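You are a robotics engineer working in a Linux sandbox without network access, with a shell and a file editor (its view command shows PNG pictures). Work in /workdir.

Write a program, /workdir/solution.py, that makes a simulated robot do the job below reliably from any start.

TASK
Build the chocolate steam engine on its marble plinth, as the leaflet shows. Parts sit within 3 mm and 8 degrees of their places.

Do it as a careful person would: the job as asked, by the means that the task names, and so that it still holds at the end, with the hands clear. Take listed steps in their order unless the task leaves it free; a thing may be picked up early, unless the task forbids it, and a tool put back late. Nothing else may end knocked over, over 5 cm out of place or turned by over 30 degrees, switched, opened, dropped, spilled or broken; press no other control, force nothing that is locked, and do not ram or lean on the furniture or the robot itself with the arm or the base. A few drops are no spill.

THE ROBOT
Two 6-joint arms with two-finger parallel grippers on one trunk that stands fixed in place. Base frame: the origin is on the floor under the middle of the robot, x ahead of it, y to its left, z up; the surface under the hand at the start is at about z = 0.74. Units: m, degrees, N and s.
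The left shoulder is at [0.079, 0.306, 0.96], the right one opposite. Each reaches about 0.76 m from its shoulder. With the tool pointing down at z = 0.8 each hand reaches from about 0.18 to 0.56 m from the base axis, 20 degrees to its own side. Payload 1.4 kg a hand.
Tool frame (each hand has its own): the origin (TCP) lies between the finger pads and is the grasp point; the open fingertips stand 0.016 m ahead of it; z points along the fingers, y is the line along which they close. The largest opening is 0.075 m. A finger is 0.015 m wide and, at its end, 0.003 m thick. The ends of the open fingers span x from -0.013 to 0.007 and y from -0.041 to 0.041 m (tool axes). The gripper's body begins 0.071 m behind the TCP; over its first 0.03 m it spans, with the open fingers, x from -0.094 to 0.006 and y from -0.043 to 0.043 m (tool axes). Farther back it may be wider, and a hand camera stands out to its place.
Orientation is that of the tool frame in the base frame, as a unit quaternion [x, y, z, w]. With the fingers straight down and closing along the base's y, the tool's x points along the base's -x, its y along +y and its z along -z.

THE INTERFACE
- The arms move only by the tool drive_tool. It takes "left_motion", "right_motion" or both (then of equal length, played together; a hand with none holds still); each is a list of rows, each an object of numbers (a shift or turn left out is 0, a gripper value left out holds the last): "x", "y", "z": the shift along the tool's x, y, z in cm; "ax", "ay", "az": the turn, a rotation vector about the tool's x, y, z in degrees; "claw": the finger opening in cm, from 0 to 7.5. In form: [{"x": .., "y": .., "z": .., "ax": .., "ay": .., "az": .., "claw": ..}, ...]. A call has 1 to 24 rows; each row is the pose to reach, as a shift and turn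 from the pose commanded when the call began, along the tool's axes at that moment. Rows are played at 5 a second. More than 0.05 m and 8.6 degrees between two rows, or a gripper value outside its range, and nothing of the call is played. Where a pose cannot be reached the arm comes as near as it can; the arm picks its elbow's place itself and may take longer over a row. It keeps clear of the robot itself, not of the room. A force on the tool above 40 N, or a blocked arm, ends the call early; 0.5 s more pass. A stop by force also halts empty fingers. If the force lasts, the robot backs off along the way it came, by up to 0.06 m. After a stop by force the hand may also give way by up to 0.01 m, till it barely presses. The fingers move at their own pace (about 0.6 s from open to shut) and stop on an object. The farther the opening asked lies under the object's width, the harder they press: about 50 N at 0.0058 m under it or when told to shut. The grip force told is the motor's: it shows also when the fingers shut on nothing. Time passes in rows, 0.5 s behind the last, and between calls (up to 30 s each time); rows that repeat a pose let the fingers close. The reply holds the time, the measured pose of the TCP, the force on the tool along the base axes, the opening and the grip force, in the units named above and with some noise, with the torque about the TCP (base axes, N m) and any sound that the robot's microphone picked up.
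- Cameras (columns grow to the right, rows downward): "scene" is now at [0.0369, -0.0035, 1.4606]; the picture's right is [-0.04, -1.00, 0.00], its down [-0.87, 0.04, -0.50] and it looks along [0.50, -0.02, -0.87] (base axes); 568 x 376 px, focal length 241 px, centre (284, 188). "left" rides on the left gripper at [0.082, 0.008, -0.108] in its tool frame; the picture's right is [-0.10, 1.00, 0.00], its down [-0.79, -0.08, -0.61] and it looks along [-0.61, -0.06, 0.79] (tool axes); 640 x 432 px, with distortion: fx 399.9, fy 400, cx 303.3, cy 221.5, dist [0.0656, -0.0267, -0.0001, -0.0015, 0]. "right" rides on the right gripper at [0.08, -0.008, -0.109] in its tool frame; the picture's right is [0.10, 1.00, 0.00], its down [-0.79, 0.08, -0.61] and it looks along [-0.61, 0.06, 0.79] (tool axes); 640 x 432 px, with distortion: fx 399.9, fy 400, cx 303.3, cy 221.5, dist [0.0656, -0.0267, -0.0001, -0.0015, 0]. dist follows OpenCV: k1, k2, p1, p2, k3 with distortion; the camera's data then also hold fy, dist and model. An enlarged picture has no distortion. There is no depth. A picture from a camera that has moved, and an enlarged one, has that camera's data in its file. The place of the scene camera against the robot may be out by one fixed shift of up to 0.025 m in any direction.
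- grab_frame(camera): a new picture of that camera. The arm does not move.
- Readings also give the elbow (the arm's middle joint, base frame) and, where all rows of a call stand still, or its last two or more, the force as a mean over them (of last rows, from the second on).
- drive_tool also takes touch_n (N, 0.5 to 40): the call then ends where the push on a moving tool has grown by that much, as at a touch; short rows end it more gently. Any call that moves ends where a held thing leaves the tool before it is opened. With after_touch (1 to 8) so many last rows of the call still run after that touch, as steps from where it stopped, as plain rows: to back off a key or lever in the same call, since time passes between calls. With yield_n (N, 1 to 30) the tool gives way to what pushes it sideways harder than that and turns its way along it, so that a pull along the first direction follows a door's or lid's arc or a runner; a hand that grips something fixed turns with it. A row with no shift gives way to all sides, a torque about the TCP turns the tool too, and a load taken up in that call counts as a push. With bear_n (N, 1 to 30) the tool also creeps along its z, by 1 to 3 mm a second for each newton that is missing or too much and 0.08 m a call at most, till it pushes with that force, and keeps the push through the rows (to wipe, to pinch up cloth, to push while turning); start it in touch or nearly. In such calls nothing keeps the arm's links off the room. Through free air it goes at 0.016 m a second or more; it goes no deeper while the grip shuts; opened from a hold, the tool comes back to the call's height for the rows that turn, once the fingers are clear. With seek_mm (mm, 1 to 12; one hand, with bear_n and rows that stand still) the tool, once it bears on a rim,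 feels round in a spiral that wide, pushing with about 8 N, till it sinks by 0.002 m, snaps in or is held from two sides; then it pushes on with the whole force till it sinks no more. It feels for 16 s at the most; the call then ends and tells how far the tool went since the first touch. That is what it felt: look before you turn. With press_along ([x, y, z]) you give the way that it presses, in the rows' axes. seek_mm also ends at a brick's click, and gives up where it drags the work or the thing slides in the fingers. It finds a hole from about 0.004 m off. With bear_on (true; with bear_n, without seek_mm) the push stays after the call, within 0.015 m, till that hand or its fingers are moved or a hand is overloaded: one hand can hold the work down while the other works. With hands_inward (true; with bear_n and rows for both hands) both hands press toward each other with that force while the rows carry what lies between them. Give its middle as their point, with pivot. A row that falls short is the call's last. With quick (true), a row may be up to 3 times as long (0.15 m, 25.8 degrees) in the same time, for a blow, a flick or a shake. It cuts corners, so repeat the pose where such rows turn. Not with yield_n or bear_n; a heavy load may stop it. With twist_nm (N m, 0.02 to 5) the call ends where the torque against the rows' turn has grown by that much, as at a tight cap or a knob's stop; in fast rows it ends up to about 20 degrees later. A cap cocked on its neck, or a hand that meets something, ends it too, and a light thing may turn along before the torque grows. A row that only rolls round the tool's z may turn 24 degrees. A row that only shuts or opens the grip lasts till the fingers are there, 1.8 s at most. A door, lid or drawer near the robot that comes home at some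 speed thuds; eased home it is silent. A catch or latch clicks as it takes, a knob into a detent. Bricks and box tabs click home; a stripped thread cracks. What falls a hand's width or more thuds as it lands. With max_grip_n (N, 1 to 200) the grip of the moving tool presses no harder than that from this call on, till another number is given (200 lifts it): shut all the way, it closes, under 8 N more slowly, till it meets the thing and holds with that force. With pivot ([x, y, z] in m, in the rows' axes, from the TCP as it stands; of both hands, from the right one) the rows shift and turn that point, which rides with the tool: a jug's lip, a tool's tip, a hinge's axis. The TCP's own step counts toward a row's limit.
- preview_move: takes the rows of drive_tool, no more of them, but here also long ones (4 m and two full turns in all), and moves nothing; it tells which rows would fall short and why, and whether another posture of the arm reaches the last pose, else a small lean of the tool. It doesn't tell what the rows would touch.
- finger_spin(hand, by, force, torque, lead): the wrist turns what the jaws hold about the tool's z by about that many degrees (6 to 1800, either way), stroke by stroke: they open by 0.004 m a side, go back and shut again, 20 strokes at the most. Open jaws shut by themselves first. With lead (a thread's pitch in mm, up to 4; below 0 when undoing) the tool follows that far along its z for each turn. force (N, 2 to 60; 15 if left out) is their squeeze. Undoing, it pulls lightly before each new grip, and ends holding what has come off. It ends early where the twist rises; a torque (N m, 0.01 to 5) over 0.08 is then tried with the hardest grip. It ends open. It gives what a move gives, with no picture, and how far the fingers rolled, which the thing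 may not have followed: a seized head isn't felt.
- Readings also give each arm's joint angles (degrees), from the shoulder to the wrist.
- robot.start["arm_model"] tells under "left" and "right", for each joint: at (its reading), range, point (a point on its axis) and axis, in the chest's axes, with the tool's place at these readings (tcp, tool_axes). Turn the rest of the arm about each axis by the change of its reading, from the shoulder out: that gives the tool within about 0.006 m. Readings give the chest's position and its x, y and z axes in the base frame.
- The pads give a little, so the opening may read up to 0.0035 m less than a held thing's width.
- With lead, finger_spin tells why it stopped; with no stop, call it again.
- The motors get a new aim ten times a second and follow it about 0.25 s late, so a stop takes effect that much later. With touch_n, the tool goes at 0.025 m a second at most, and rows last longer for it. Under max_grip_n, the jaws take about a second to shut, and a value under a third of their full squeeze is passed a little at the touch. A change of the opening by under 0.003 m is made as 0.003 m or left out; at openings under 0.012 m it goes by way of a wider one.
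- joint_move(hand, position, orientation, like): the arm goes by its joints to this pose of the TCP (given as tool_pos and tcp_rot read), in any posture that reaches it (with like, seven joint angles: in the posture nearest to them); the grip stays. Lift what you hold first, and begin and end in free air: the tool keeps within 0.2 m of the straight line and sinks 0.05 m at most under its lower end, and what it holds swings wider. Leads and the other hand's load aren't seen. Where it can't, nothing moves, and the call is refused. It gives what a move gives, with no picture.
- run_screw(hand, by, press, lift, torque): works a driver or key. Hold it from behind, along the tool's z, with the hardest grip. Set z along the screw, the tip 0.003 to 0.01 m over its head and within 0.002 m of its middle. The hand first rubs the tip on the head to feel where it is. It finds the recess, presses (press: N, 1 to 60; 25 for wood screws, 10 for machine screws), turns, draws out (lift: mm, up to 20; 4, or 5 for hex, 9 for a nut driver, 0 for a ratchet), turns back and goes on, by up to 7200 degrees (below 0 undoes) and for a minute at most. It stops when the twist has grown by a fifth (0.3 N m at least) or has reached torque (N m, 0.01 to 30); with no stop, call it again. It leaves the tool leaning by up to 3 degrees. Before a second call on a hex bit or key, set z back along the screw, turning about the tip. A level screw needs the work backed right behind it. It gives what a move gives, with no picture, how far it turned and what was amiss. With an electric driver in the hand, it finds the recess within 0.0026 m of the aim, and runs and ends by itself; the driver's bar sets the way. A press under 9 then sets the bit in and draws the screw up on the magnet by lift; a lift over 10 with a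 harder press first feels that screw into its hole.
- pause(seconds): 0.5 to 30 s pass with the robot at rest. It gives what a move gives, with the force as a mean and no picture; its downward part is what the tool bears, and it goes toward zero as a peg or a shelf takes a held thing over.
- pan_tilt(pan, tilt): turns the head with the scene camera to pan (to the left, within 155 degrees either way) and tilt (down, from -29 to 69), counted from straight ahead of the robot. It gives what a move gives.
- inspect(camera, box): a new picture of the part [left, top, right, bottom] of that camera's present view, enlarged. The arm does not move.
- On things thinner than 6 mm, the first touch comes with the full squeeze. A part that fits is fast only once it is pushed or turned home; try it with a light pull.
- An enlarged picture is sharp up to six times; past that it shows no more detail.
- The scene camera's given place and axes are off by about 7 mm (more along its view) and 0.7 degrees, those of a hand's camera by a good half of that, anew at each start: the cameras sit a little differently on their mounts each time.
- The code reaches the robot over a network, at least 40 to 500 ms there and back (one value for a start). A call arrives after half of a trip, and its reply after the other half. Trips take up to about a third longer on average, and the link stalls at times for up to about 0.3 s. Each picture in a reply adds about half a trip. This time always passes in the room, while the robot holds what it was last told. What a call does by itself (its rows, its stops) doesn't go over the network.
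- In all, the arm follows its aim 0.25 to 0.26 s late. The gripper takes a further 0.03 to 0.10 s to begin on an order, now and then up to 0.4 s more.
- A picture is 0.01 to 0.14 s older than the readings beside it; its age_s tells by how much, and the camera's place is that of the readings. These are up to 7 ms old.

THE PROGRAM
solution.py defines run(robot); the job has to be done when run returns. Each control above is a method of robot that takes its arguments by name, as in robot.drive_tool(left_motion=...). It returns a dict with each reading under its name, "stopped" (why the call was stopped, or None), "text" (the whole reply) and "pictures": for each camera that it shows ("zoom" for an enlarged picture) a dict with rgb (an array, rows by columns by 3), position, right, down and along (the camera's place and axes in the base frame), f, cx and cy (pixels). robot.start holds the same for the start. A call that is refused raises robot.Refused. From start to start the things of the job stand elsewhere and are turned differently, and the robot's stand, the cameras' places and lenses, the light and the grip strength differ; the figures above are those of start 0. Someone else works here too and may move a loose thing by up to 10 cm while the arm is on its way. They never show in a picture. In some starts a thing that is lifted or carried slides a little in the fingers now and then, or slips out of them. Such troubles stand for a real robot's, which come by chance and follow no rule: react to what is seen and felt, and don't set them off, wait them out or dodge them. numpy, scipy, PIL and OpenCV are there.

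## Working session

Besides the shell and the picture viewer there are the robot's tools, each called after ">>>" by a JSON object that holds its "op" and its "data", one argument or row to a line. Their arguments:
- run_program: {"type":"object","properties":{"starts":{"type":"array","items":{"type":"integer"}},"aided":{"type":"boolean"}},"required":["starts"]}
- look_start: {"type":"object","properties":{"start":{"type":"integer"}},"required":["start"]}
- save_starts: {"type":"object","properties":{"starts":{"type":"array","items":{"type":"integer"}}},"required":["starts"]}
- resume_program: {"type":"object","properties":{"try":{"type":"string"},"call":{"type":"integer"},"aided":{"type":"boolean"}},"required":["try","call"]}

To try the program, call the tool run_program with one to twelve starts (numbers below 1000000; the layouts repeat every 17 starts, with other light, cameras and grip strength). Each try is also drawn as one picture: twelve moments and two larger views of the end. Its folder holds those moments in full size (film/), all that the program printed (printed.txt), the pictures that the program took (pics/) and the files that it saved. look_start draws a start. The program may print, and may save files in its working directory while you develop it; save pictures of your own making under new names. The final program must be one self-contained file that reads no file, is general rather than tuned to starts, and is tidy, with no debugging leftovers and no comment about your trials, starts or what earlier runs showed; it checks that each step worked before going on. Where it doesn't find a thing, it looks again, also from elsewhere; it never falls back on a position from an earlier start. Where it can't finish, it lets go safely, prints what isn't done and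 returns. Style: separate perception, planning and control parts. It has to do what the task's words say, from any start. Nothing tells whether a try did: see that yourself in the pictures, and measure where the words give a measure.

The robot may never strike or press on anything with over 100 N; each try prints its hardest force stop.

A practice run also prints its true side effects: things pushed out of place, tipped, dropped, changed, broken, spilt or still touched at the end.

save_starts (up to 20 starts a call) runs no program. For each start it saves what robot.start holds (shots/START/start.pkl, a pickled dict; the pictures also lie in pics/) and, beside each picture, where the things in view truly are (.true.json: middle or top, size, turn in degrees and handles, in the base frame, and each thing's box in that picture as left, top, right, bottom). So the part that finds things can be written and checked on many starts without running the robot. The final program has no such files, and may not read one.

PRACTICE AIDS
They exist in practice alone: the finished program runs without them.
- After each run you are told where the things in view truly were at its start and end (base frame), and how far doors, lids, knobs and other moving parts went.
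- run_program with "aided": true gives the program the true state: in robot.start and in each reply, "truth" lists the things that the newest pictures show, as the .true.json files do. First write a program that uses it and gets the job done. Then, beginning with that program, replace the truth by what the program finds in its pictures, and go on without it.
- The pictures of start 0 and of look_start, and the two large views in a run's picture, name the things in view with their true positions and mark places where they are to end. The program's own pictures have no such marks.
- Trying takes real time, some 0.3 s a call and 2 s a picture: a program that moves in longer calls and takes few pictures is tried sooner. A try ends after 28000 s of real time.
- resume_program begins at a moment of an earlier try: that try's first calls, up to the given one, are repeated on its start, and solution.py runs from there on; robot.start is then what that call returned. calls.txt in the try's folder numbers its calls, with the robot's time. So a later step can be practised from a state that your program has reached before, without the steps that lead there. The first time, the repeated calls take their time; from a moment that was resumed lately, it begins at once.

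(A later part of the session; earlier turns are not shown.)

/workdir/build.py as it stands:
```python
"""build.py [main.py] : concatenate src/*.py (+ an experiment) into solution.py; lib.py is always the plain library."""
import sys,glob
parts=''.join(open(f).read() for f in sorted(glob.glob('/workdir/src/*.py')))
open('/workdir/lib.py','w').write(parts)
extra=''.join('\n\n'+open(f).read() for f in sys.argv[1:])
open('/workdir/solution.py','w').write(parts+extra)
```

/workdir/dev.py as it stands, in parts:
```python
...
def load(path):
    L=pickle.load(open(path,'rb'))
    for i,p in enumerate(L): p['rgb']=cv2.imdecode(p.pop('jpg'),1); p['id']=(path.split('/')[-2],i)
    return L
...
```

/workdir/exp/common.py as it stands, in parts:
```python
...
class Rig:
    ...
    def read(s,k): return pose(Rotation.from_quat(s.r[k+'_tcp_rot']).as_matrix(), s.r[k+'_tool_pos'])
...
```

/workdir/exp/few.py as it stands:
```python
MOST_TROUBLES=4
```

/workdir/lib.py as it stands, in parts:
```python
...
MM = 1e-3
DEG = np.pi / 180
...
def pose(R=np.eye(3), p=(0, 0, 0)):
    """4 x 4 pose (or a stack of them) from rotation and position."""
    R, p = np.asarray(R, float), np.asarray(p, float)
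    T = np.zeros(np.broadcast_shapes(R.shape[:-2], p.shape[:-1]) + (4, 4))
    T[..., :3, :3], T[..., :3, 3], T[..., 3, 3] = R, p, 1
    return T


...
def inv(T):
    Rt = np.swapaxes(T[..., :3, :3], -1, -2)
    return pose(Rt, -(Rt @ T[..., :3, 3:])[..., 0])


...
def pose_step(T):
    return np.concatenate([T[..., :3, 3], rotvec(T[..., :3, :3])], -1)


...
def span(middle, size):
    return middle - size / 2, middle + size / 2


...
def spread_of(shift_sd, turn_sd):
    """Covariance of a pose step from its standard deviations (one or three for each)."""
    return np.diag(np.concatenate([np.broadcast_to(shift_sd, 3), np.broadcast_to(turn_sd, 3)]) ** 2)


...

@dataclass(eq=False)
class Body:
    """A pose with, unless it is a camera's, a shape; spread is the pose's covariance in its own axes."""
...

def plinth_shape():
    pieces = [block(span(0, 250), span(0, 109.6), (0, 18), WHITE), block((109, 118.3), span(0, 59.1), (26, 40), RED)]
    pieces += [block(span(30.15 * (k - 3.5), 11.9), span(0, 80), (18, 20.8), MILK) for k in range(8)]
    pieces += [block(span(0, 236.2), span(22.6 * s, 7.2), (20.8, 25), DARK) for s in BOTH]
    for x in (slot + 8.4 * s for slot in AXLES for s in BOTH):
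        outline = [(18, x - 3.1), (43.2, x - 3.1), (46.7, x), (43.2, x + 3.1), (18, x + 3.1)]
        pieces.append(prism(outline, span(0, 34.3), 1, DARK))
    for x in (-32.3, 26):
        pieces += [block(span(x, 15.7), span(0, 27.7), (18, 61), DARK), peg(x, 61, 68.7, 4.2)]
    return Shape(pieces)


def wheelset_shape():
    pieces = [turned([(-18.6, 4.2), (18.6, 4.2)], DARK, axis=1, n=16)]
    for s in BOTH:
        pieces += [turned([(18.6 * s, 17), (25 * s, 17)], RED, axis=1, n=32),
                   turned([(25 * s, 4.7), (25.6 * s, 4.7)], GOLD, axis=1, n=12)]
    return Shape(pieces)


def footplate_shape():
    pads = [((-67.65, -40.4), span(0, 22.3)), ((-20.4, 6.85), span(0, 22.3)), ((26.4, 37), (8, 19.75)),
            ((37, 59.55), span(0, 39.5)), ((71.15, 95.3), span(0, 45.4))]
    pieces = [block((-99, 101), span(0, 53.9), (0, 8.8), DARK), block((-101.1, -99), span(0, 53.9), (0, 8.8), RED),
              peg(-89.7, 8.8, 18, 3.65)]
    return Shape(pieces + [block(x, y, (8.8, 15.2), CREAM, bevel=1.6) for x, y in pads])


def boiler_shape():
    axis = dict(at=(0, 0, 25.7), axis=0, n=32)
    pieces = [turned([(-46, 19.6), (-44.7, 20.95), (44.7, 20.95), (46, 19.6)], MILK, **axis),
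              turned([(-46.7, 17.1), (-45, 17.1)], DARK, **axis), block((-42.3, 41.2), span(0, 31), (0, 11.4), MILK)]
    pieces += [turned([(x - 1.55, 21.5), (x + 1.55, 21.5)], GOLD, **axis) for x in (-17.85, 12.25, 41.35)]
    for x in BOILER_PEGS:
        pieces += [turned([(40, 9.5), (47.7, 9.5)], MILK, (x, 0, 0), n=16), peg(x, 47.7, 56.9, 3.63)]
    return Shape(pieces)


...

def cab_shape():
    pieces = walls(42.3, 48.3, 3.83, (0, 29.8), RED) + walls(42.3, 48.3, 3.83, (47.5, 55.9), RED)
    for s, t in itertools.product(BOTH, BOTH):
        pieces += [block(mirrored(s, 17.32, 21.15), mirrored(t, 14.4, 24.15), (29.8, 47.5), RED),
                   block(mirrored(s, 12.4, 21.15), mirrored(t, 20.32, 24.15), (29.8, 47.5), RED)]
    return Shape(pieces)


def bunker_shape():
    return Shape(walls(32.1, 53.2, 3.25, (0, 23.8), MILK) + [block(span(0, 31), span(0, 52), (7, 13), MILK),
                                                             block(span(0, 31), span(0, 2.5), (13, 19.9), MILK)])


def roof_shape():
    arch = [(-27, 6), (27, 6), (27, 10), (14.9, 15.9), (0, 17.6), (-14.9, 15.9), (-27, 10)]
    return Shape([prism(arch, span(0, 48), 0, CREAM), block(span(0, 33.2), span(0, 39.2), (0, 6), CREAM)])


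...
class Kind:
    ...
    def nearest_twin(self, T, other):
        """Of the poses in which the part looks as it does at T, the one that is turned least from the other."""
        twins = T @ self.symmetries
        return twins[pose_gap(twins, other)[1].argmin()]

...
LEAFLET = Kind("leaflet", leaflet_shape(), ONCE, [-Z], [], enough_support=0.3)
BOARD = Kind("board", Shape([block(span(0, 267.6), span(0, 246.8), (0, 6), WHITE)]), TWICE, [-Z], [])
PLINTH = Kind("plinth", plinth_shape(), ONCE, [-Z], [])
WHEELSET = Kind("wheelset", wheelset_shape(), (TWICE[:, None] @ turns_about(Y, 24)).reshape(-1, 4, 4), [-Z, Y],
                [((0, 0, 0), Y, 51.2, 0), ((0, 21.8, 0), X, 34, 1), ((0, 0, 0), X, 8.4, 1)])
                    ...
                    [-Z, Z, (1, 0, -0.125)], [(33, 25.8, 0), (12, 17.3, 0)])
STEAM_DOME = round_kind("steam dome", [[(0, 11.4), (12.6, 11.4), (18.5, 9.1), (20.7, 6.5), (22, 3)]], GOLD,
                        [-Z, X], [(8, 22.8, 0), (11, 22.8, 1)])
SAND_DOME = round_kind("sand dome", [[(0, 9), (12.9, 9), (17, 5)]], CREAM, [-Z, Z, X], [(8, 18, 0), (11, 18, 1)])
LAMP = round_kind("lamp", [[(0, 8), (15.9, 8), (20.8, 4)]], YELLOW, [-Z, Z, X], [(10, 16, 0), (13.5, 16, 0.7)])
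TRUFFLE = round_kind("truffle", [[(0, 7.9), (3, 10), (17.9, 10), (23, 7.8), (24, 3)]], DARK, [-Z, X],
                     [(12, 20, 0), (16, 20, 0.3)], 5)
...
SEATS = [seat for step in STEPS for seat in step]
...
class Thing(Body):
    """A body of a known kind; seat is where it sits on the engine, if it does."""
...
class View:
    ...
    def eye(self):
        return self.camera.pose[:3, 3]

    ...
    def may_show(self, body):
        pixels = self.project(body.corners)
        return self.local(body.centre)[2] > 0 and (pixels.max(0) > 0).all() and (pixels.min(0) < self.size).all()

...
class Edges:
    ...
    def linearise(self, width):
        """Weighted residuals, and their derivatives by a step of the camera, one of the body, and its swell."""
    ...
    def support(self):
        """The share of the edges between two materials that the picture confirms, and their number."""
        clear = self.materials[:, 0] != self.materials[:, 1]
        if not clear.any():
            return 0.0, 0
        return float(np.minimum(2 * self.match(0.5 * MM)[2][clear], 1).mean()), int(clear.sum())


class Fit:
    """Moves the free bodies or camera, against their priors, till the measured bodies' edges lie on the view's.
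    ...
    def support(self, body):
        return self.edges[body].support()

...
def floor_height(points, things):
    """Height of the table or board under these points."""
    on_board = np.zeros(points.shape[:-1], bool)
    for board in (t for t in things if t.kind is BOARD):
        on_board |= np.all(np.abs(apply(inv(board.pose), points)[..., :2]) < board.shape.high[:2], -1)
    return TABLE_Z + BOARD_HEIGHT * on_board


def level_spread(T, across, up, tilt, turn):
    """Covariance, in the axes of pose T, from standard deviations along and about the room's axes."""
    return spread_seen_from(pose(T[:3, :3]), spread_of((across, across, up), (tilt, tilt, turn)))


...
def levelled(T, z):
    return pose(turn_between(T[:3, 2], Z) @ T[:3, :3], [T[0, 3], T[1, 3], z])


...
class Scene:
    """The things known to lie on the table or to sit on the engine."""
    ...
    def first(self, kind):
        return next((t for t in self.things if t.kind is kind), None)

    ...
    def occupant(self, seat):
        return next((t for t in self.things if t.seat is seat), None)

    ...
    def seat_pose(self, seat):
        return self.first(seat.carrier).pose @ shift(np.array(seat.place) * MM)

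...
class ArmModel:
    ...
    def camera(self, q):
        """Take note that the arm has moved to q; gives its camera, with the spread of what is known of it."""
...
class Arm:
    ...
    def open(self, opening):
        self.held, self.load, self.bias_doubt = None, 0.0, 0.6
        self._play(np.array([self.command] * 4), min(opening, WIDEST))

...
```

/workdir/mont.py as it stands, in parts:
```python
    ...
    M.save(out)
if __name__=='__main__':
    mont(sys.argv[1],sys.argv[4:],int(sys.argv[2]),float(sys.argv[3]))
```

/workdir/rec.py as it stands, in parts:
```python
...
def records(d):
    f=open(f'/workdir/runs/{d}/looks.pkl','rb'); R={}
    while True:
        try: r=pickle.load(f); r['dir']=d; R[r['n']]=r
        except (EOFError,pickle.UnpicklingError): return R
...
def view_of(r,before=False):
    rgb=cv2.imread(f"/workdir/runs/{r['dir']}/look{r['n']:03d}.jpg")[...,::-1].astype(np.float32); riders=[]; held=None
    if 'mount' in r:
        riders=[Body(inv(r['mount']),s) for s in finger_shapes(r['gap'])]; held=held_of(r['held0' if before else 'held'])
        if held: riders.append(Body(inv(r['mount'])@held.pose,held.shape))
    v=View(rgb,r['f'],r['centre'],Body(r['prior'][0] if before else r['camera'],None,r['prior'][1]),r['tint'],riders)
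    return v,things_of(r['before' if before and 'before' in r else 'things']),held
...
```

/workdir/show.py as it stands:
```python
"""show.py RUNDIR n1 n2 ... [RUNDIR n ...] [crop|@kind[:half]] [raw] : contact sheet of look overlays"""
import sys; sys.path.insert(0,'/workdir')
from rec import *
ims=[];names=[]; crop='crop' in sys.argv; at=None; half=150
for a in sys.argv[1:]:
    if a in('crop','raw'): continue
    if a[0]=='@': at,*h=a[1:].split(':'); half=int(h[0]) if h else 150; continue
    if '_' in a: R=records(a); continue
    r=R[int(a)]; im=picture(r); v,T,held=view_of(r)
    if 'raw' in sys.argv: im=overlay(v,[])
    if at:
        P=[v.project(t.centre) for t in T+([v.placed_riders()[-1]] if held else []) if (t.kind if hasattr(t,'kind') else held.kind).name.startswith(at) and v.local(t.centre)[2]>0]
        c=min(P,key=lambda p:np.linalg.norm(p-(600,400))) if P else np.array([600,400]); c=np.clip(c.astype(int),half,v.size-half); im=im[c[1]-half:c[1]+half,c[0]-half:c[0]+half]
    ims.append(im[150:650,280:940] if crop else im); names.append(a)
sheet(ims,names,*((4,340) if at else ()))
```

View /workdir/tmp/a.png

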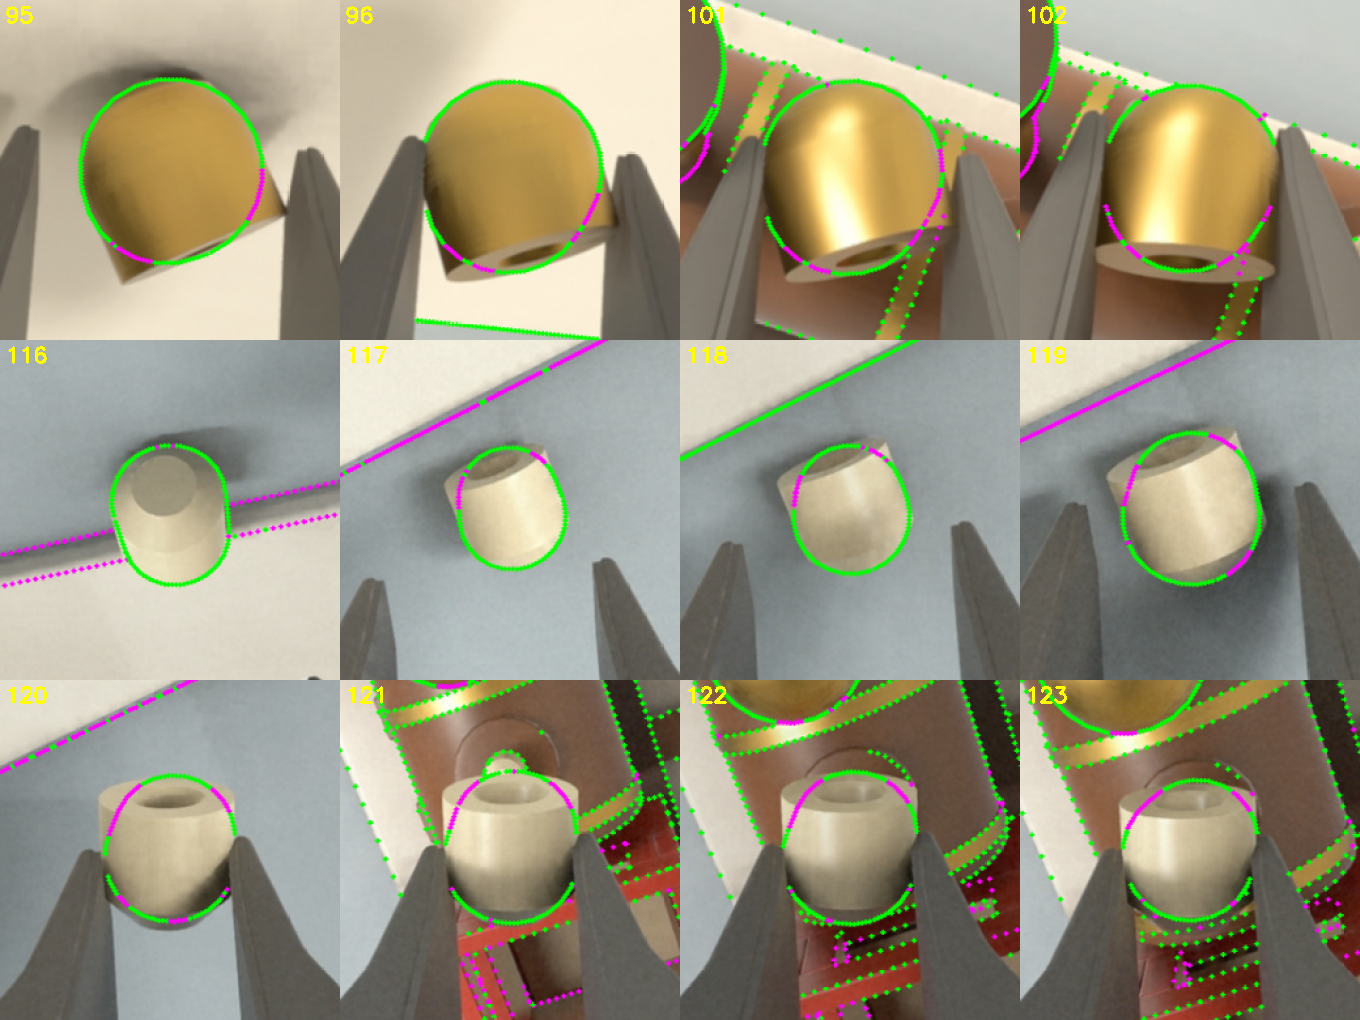

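```bash
cd /workdir; python3 - <<'E'
import json,glob,collections
S=collections.defaultdict(list)
for s in range(17):
    for f in glob.glob(f'shots/{s}/pics/*scene*.true.json'):
        d=json.load(open(f))
        if s==0: print(json.dumps(d)[:900])
        L=d if isinstance(d,list) else d.get('things',d)
        for t in L: S[t['name']].append(tuple(t.get('size',())))
for k,v in S.items(): print(k,collections.Counter(v).most_common(4))
E
python3 show.py 016_start12 118 130 016_start6 99 105
```

```text
{"time_s": 0.0, "things": [{"name": "marble track plinth", "centre": [0.492, -0.061, 0.774], "size": [0.25, 0.11, 0.069], "yaw": -99.0, "tilt": 0, "foot_top_z": [0.74, 0.809], "box": [253, 159, 329, 195]}, {"name": "chocolate wheelset", "centre": [0.56, 0.29, 0.763], "size": [0.034, 0.051, 0.034], "yaw": -113.0, "tilt": 0, "foot_top_z": [0.746, 0.78], "box": [182, 152, 198, 169]}, {"name": "chocolate wheelset", "centre": [0.287, 0.057, 0.757], "size": [0.034, 0.051, 0.034], "yaw": -167.0, "tilt": 0, "foot_top_z": [0.74, 0.774], "box": [246, 226, 265, 241]}, {"name": "chocolate wheelset", "centre": [0.332, 0.334, 0.757], "size": [0.034, 0.051, 0.034], "yaw": -22.0, "tilt": 76, "foot_top_z": [0.736, 0.778], "box": [153, 215, 175, 231]}, {"name": "chocolate footplate", "centre": [0.678, 0.377, 0.755], "size": [0.202, 0.054, 0.018], "yaw": -7.0, "tilt": 0, "foot_top_z": [0.746, 0.764], "box"
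marble track plinth [((0.25, 0.11, 0.069), 17)]
chocolate wheelset [((0.034, 0.051, 0.034), 50)]
chocolate footplate [((0.202, 0.054, 0.018), 17)]
chocolate boiler [((0.092, 0.042, 0.057), 17)]
steam dome [((0.023, 0.023, 0.022), 17)]
chocolate lamp [((0.016, 0.016, 0.021), 12)]
chocolate cab [((0.042, 0.048, 0.056), 17)]
cab roof [((0.048, 0.054, 0.018), 16)]
coal bunker [((0.032, 0.053, 0.024), 15)]
coal truffle [((0.02, 0.02, 0.024), 33)]
parts board [((0.27, 0.25, 0.01), 14), ((0.27, 0.25, 0.006), 12)]
chocolate funnel [((0.026, 0.026, 0.037), 16)]
sand dome [((0.018, 0.018, 0.017), 13)]
```

View /workdir/tmp/a.png

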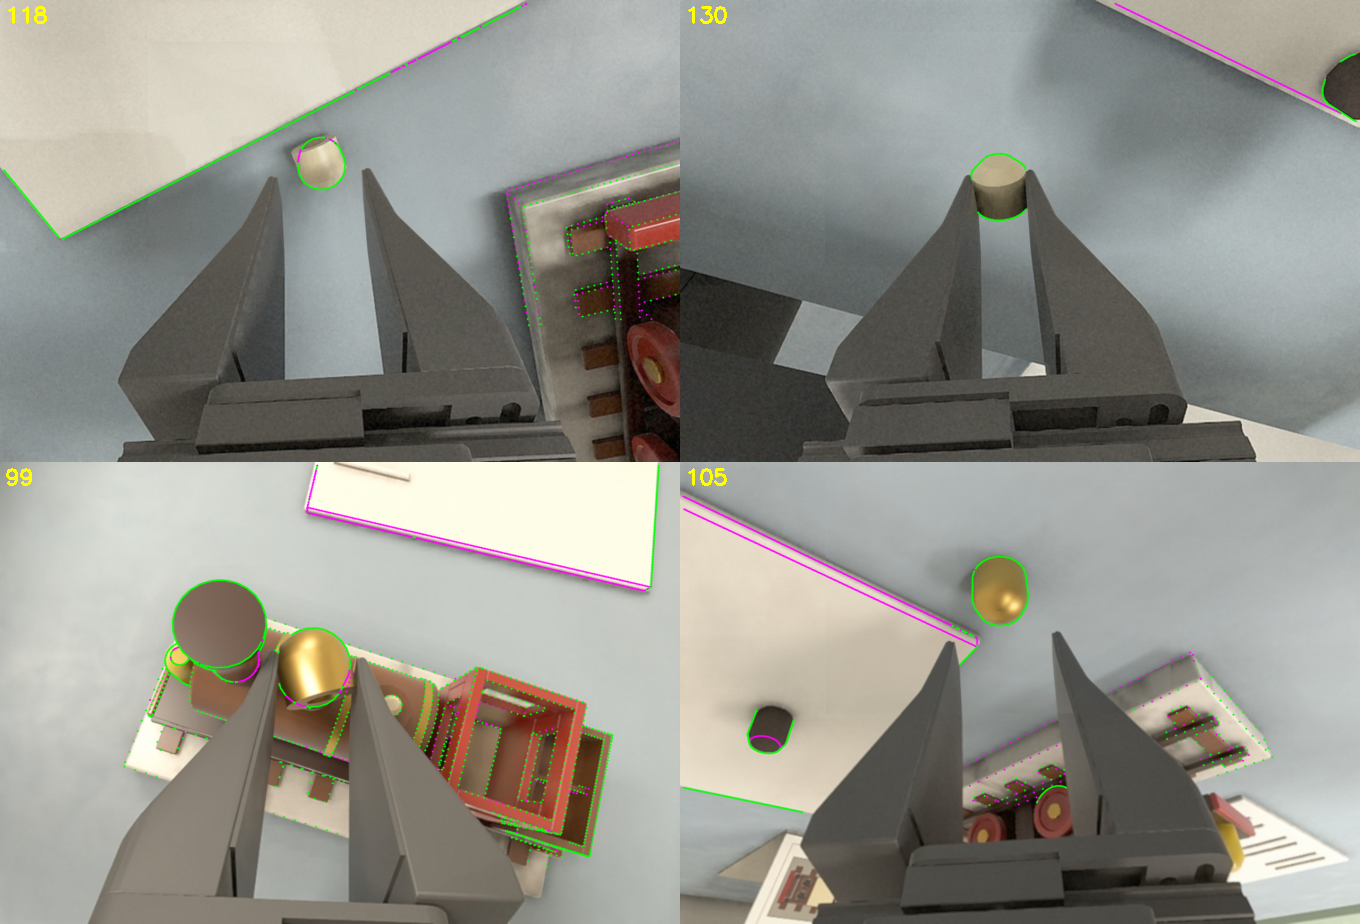

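```bash
cd /workdir; cp -r src old/src_c5; python3 - <<'E'
import re
p='src/40_catalogue.py'; s=open(p).read()
s=s.replace("span(0, 267.6), span(0, 246.8)","span(0, 270), span(0, 250)")
s=s.replace("[[(0, 11.4), (12.6, 11.4), (18.5, 9.1), (20.7, 6.5), (22, 3)]]","[[(0, 11.4), (12.6, 11.4), (17.2, 9.7), (20.2, 6.5), (22, 1.5)]]")
s=s.replace("[[(0, 7.9), (3, 10), (17.9, 10), (23, 7.8), (24, 3)]]","[[(0, 8.1), (2.1, 10), (16.1, 10), (20.5, 7.9), (22.6, 5.5), (24, 1.5)]]")
s=s.replace("[[(0, 8), (15.9, 8), (20.8, 4)]]","[[(0, 8), (15.9, 8), (20.8, 3.5)]]")
open(p,'w').write(s)
E
cat > adjust.py <<'E'
"""Bundle adjustment of the catalogue's numbers on recorded looks.  adjust.py ROUNDS STEP"""
import sys,ast,re; sys.path.insert(0,'/workdir')
from rec import *
import lib
SRC=open('/workdir/src/40_catalogue.py').read(); SRC=SRC[:SRC.index('@dataclass(eq=False)\nclass Seat')]
TREE=ast.parse(SRC)
GROUP={'plinth_shape','wheelset_shape','footplate_shape','boiler_shape','cab_shape','bunker_shape','roof_shape','BOARD','FUNNEL','STEAM_DOME','SAND_DOME','LAMP','TRUFFLE','AXLES'}
P={}
def walk(n,g):
    if isinstance(n,ast.keyword) and n.arg in('n','axis'): return
    if isinstance(n,ast.Call) and getattr(n.func,'id','')=='range': return
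    if isinstance(n,ast.Constant) and isinstance(n.value,(int,float)) and n.value not in (0,1,3.5 if g=='plinth_shape' else 0): P.setdefault((g,n.value),[]).append(n)
    for c in ast.iter_child_nodes(n): walk(c,g)
for st in TREE.body:
    if isinstance(st,ast.FunctionDef) and st.name in GROUP: walk(st,st.name)
    if isinstance(st,ast.Assign):
        t=st.targets[0]; name=t.id if isinstance(t,ast.Name) else t.elts[0].id
        if name=='AXLES': walk(st.value,name)
        elif name=='BOARD': walk(st.value.args[1],name)
        elif name in GROUP: walk(st.value.args[1],name)
KEYS=list(P); V0=np.array([k[1] for k in KEYS],float)
def shapes(V):
    for k,v in zip(KEYS,V):
        for n in P[k]: n.value=float(v)
    ns=dict(vars(lib)); ns['__name__']='lib'; exec(compile(TREE,'x','exec'),ns)
    return {k.name:k.shape for k in ns.values() if type(k).__name__=='Kind' and isinstance(k,ns['Kind'])}
class E2(Edges):
    def _sample(self,bodies,most):
        super()._sample(bodies,most); e=self.body.shape.edge_ends
        if not len(self.points): return
        d=e[:,1]-e[:,0]; t=np.clip(np.einsum('pej,ej->pe',self.points[:,None]-e[:,0],d)/np.maximum((d*d).sum(1),1e-14),0,1)
        self.which=np.linalg.norm(e[:,0]+t[...,None]*d-self.points[:,None],axis=-1).argmin(1); self.t=t[np.arange(len(t)),self.which]
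SIZES={'plinth':(250,110,69),'wheelset':(34,51,34),'footplate':(202,54,18),'boiler':(None,42,57),'steam dome':(23,None,22),'lamp':(16,None,21),'cab':(42,48,56),'roof':(48,54,18),'bunker':(32,53,24),'truffle':(20,None,24),'funnel':(26,None,37),'sand dome':(18,None,17),'board':(270,250,6)}
ROUND={'steam dome','lamp','truffle','funnel','sand dome'}
def main(rounds,step,dirs):
    V=V0.copy(); RR=[r for d in dirs for r in records(d).values() if 'mount' in r]
    small=lambda r:(r['held'] and r['held'][0] in ROUND|{'roof','bunker'})
    RR=[r for i,r in enumerate(RR) if i%step==0 or (small(r) and i%3==0)]; print(len(RR),'looks',len(V),'params',flush=True)
    for it in range(rounds):
        S=shapes(V); D={n:{} for n in S}
        for i in range(len(V)):
            W=V.copy(); W[i]+=.01
            for n,s in shapes(W).items():
                d=(s.edge_ends-S[n].edge_ends)/.01
                if np.abs(d).max()>1e-9: D[n][i]=d
        DI={n:np.array(list(d),int) for n,d in D.items()}; DD={n:np.stack(list(d.values()),-1) for n,d in D.items() if d}
        H=np.eye(len(V))/1.0**2; g=(V-V0)/1.0**2; sup={}; seats={}
        for n,sz in SIZES.items():
            c=S[n].edge_ends.reshape(-1,3); dd=DD[n].reshape(len(c),3,-1)
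            for a,x in enumerate(sz):
                if x: J=np.zeros(len(V)); J[DI[n]]=(dd[c[:,a].argmax(),a]-dd[c[:,a].argmin(),a])/MM; H+=np.outer(J,J)/.15**2; g+=J*(np.ptp(c[:,a])/MM-x)/.15**2
        for r in RR:
            v,T,held=view_of(r); sc=Scene(); sc.things=T; nominal={}
            for t in T:
                t.shape=S[t.kind.name]
                if t.seat and sc.first(t.seat.carrier): t.spread=spread_of((.6*MM,.6*MM,.25*MM),(.4*DEG,.4*DEG,1*DEG)) if t.kind not in(TRUFFLE,WHEELSET) else spread_of((1.2*MM,1.2*MM,.25*MM),1*DEG)
            for seat in SEATS:
                t=sc.occupant(seat)
                if t and sc.first(seat.carrier): t.guess=t.pose; t.pose=t.kind.nearest_twin(sc.seat_pose(seat),t.pose)
            for t in T:
                if not t.seat:
                    t.guess=t.pose; t.spread=level_spread(t.pose,(.3 if t.kind is PLINTH else 4)*MM,(.5 if t.kind.pinches else .1)*MM,(1.5 if t.kind.pinches else .05)*DEG,(.1 if t.kind is PLINTH else 2)*DEG)
                    if t.kind.name in ROUND and t.pose[2,2]>.95: t.pose=levelled(t.pose,floor_height(t.pose[:3,3],T))
            if held:
                v.riders=v.riders[:-1]; h=Thing(v.camera.pose@inv(r['mount'])@held.pose,S[held.kind.name],spread_of(4*MM,5*DEG),held.kind); h.guess=h.pose; T=T+[h]
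            shown=[t for t in T if v.may_show(t)]; marks=[t for t in shown if t.kind is not LEAFLET and hasattr(t,'guess')]
            if not marks: continue
            old=lib.SIZE_DOUBT; lib.SIZE_DOUBT=.01*MM
            fit=Fit(v,shown,marks,[v.camera]+marks,[(t,t.guess) for t in marks],(2.5*MM,1.2*MM)); lib.SIZE_DOUBT=old
            n6=6*len(fit.slots); A=np.zeros((n6+len(V),)*2); b=np.zeros(len(A))
            for body,(mean,info) in fit.priors.items(): A[fit.slots[body],fit.slots[body]]=info; b[fit.slots[body]]=info@pose_step(inv(mean)@body.pose)
            for t in marks:
                e=E2(v,t,shown,1.5*MM); s,c=e.support() if len(e.points) else (0,0); n=t.kind.name
                if c>30: sup.setdefault(n,[]).append(s)
                if c<25 or s<(.8 if n in ROUND else .6): continue
                miss,jc,jb,_=e.linearise((.6 if it==0 else .4)*MM); J=np.zeros((len(miss),len(A))); J[:,fit.slots[v.camera]]=jc; J[:,fit.slots[t]]=jb
                dp=DD[n][e.which,0]*(1-e.t)[:,None,None]+DD[n][e.which,1]*e.t[:,None,None]; J[:,n6+DI[n]]=np.einsum('pj,pjk->pk',jb[:,:3],dp)
                A+=J.T@J/4; b+=J.T@miss[:,0]/4
                if t.seat and c>80: seats.setdefault(SEATS.index(t.seat),[]).append((inv(sc.first(t.seat.carrier).pose)@t.pose)[:3,3]/MM)
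            K=np.linalg.solve(A[:n6,:n6],A[:n6,n6:]); H+=(A[n6:,n6:]-A[n6:,:n6]@K)/10; g+=(b[n6:]-K.T@b[:n6])/10
        V=V-np.linalg.solve(H,g); sd=np.sqrt(np.diag(np.linalg.inv(H)))
        print('round',it,{n:f'{np.median(s):.2f}' for n,s in sup.items()},flush=True)
    last=None
    for k,v,s in zip(KEYS,V,sd):
        if k[0]!=last: print('\n'+k[0],end=': '); last=k[0]
        print(f'{k[1]}>{v:.2f}'+(f'±{s:.1f}' if s>.12 else ''),end='  ')
    print()
    for i in sorted(seats): print(i,SEATS[i].kind.name,SEATS[i].place,np.median(seats[i],0),np.std(seats[i],0))
main(int(sys.argv[1]),int(sys.argv[2]),[d.split('/')[-1] for p in sys.argv[3:] for d in sorted(glob.glob(f'/workdir/runs/{p}'))])
E
python3 build.py exp/dbg.py exp/few.py; time python3 adjust.py 3 6 '014_start*' '016_start*'
```

```text
285 looks 150 params
round 0 {'plinth': '0.92', 'board': '0.95', 'footplate': '0.93', 'wheelset': '0.89', 'truffle': '0.87', 'lamp': '0.95', 'funnel': '0.91', 'boiler': '0.91', 'bunker': '0.96', 'cab': '0.93', 'sand dome': '0.93', 'roof': '0.83', 'steam dome': '0.96'}
round 1 {'plinth': '0.93', 'board': '0.95', 'footplate': '0.93', 'wheelset': '0.88', 'truffle': '0.88', 'lamp': '0.97', 'funnel': '0.92', 'boiler': '0.91', 'bunker': '0.96', 'cab': '0.93', 'sand dome': '0.92', 'roof': '0.85', 'steam dome': '0.96'}
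round 2 {'plinth': '0.92', 'board': '0.96', 'footplate': '0.94', 'wheelset': '0.88', 'truffle': '0.89', 'lamp': '0.96', 'funnel': '0.92', 'boiler': '0.91', 'bunker': '0.96', 'cab': '0.94', 'sand dome': '0.93', 'roof': '0.86', 'steam dome': '0.96'}

plinth_shape: 250>249.99±0.1  109.6>109.76  18>17.62±0.2  109>108.78±0.2  118.3>118.14±0.2  59.1>59.29±0.4  26>26.09±0.2  40>40.01±0.2  30.15>30.17  11.9>11.41  80>79.91±0.2  20.8>20.74±0.2  236.2>236.32±0.5  22.6>22.61  7.2>7.44±0.1  25>24.75±0.2  8.4>8.42  3.1>3.16±0.1  43.2>43.16±0.5  46.7>46.87±0.4  34.3>34.48±0.4  32.3>32.25±0.2  15.7>15.71±0.3  27.7>27.71±0.3  61>60.71±0.3  68.7>69.00±0.1  4.2>4.28±0.2  
wheelset_shape: 18.6>18.80  4.2>4.29  17>16.96  25>25.21  4.7>4.92  25.6>25.53  
footplate_shape: 67.65>67.68±0.4  40.4>40.56±0.3  22.3>22.27±0.2  20.4>20.44±0.3  6.85>6.76±0.3  26.4>26.40±0.3  37>36.96±0.3  8>8.00±0.2  19.75>19.64±0.2  59.55>59.34±0.3  39.5>39.27±0.2  71.15>70.98±0.3  95.3>95.11±0.3  45.4>45.33±0.3  99>98.73±0.2  101>100.89±0.2  53.9>54.00  8.8>8.89  101.1>101.12±0.2  89.7>89.66±0.4  18>18.01±0.1  3.65>3.73±0.2  15.2>15.09±0.2  1.6>1.47±0.3  
boiler_shape: 25.7>26.33±0.1  46>46.04±0.2  19.6>19.71±0.3  44.7>44.79±0.2  20.95>20.92  46.7>46.94±0.2  17.1>16.89±0.2  45>45.00±1.0  42.3>42.21±0.5  41.2>41.23±0.4  31>30.74±0.4  11.4>11.48±0.4  1.55>1.56  21.5>21.21  17.85>18.01±0.1  12.25>12.17±0.1  41.35>41.33±0.1  40>40.00±1.0  9.5>9.50  47.7>47.99±0.1  56.9>57.07±0.1  3.63>3.69  
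cab_shape: 42.3>42.22±0.1  48.3>48.20  3.83>3.76  29.8>29.89±0.1  47.5>47.33±0.1  55.9>55.98  17.32>17.37±0.3  21.15>21.03  14.4>14.39±0.1  24.15>24.13  12.4>12.38±0.1  20.32>20.42±0.3  
bunker_shape: 32.1>32.10  53.2>53.09  3.25>3.27  23.8>23.94  31>31.00±1.0  52>52.00±1.0  7>7.00±1.0  13>13.01±0.7  2.5>2.40±0.5  19.9>19.37±0.4  
roof_shape: 27>27.00  6>5.53±0.2  10>10.96±0.2  14.9>15.33±0.8  15.9>15.82±0.3  17.6>17.88±0.1  48>48.02±0.1  33.2>32.96±0.6  39.2>38.30±0.7  
AXLES: 56.2>56.31±0.2  8.2>8.11±0.2  32.4>32.59±0.2  2.3>2.35±0.2  26.85>26.76±0.2  
BOARD: 270>269.97±0.1  250>249.76±0.1  6>5.59  
FUNNEL: 8.65>8.88  21.8>22.06±0.4  31.5>31.51±0.6  12.6>12.64±0.2  37.3>37.16  13>13.06  
STEAM_DOME: 11.4>11.48  12.6>12.75±0.5  17.2>18.11±0.4  9.7>9.49±0.3  20.2>20.65±0.4  6.5>6.34±0.6  22>22.04±0.1  1.5>1.76±0.8  
SAND_DOME: 9>9.00  12.9>13.12±0.3  17>17.05±0.1  5>5.10±0.3  
LAMP: 8>8.00  15.9>15.76±0.4  20.8>21.02±0.1  3.5>4.07±0.1  
TRUFFLE: 8.1>8.34±0.4  2.1>1.99±0.4  10>9.87  16.1>15.48±0.5  20.5>21.07±0.4  7.9>7.63±0.3  22.6>22.67±0.5  5.5>5.56±0.7  24>24.08±0.1  1.5>2.37±0.7  
0 wheelset (-56.2, 0, 42) [-55.53   0.02  41.9 ] [0.77 0.58 0.36]
1 wheelset (-8.2, 0, 42) [-7.86 -0.35 42.08] [0.81 0.87 0.45]
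2 wheelset (56.2, 0, 42) [56.23 -0.07 42.2 ] [0.6  0.44 0.35]
3 footplate (-4.05, 0, 61) [-4.12 -0.09 61.  ] [0.47 0.53 0.12]
4 boiler (-29.85, 0, 8.8) [-29.86   0.18   9.  ] [0.57 0.55 0.27]
5 bunker (83.2, 0, 8.8) [83.13  0.15  8.87] [0.47 1.2  0.37]
6 cab (43, 0, 8.8) [43.02  0.07  8.85] [0.79 1.02 0.37]
7 lamp (-89.7, 0, 8.8) [-89.24  -0.11   8.7 ] [0.35 0.49 0.47]
8 funnel (-32.4, 0, 47.7) [-32.28  -0.17  47.95] [0.53 0.59 0.16]
9 steam dome (-2.3, 0, 47.7) [-2.35  0.12 47.85] [0.36 0.65 0.24]
10 sand dome (26.85, 0, 47.7) [27.16  0.41 47.96] [0.44 0.36 0.14]
real	3m29.466s
user	6m11.523s
sys	0m2.009s
```

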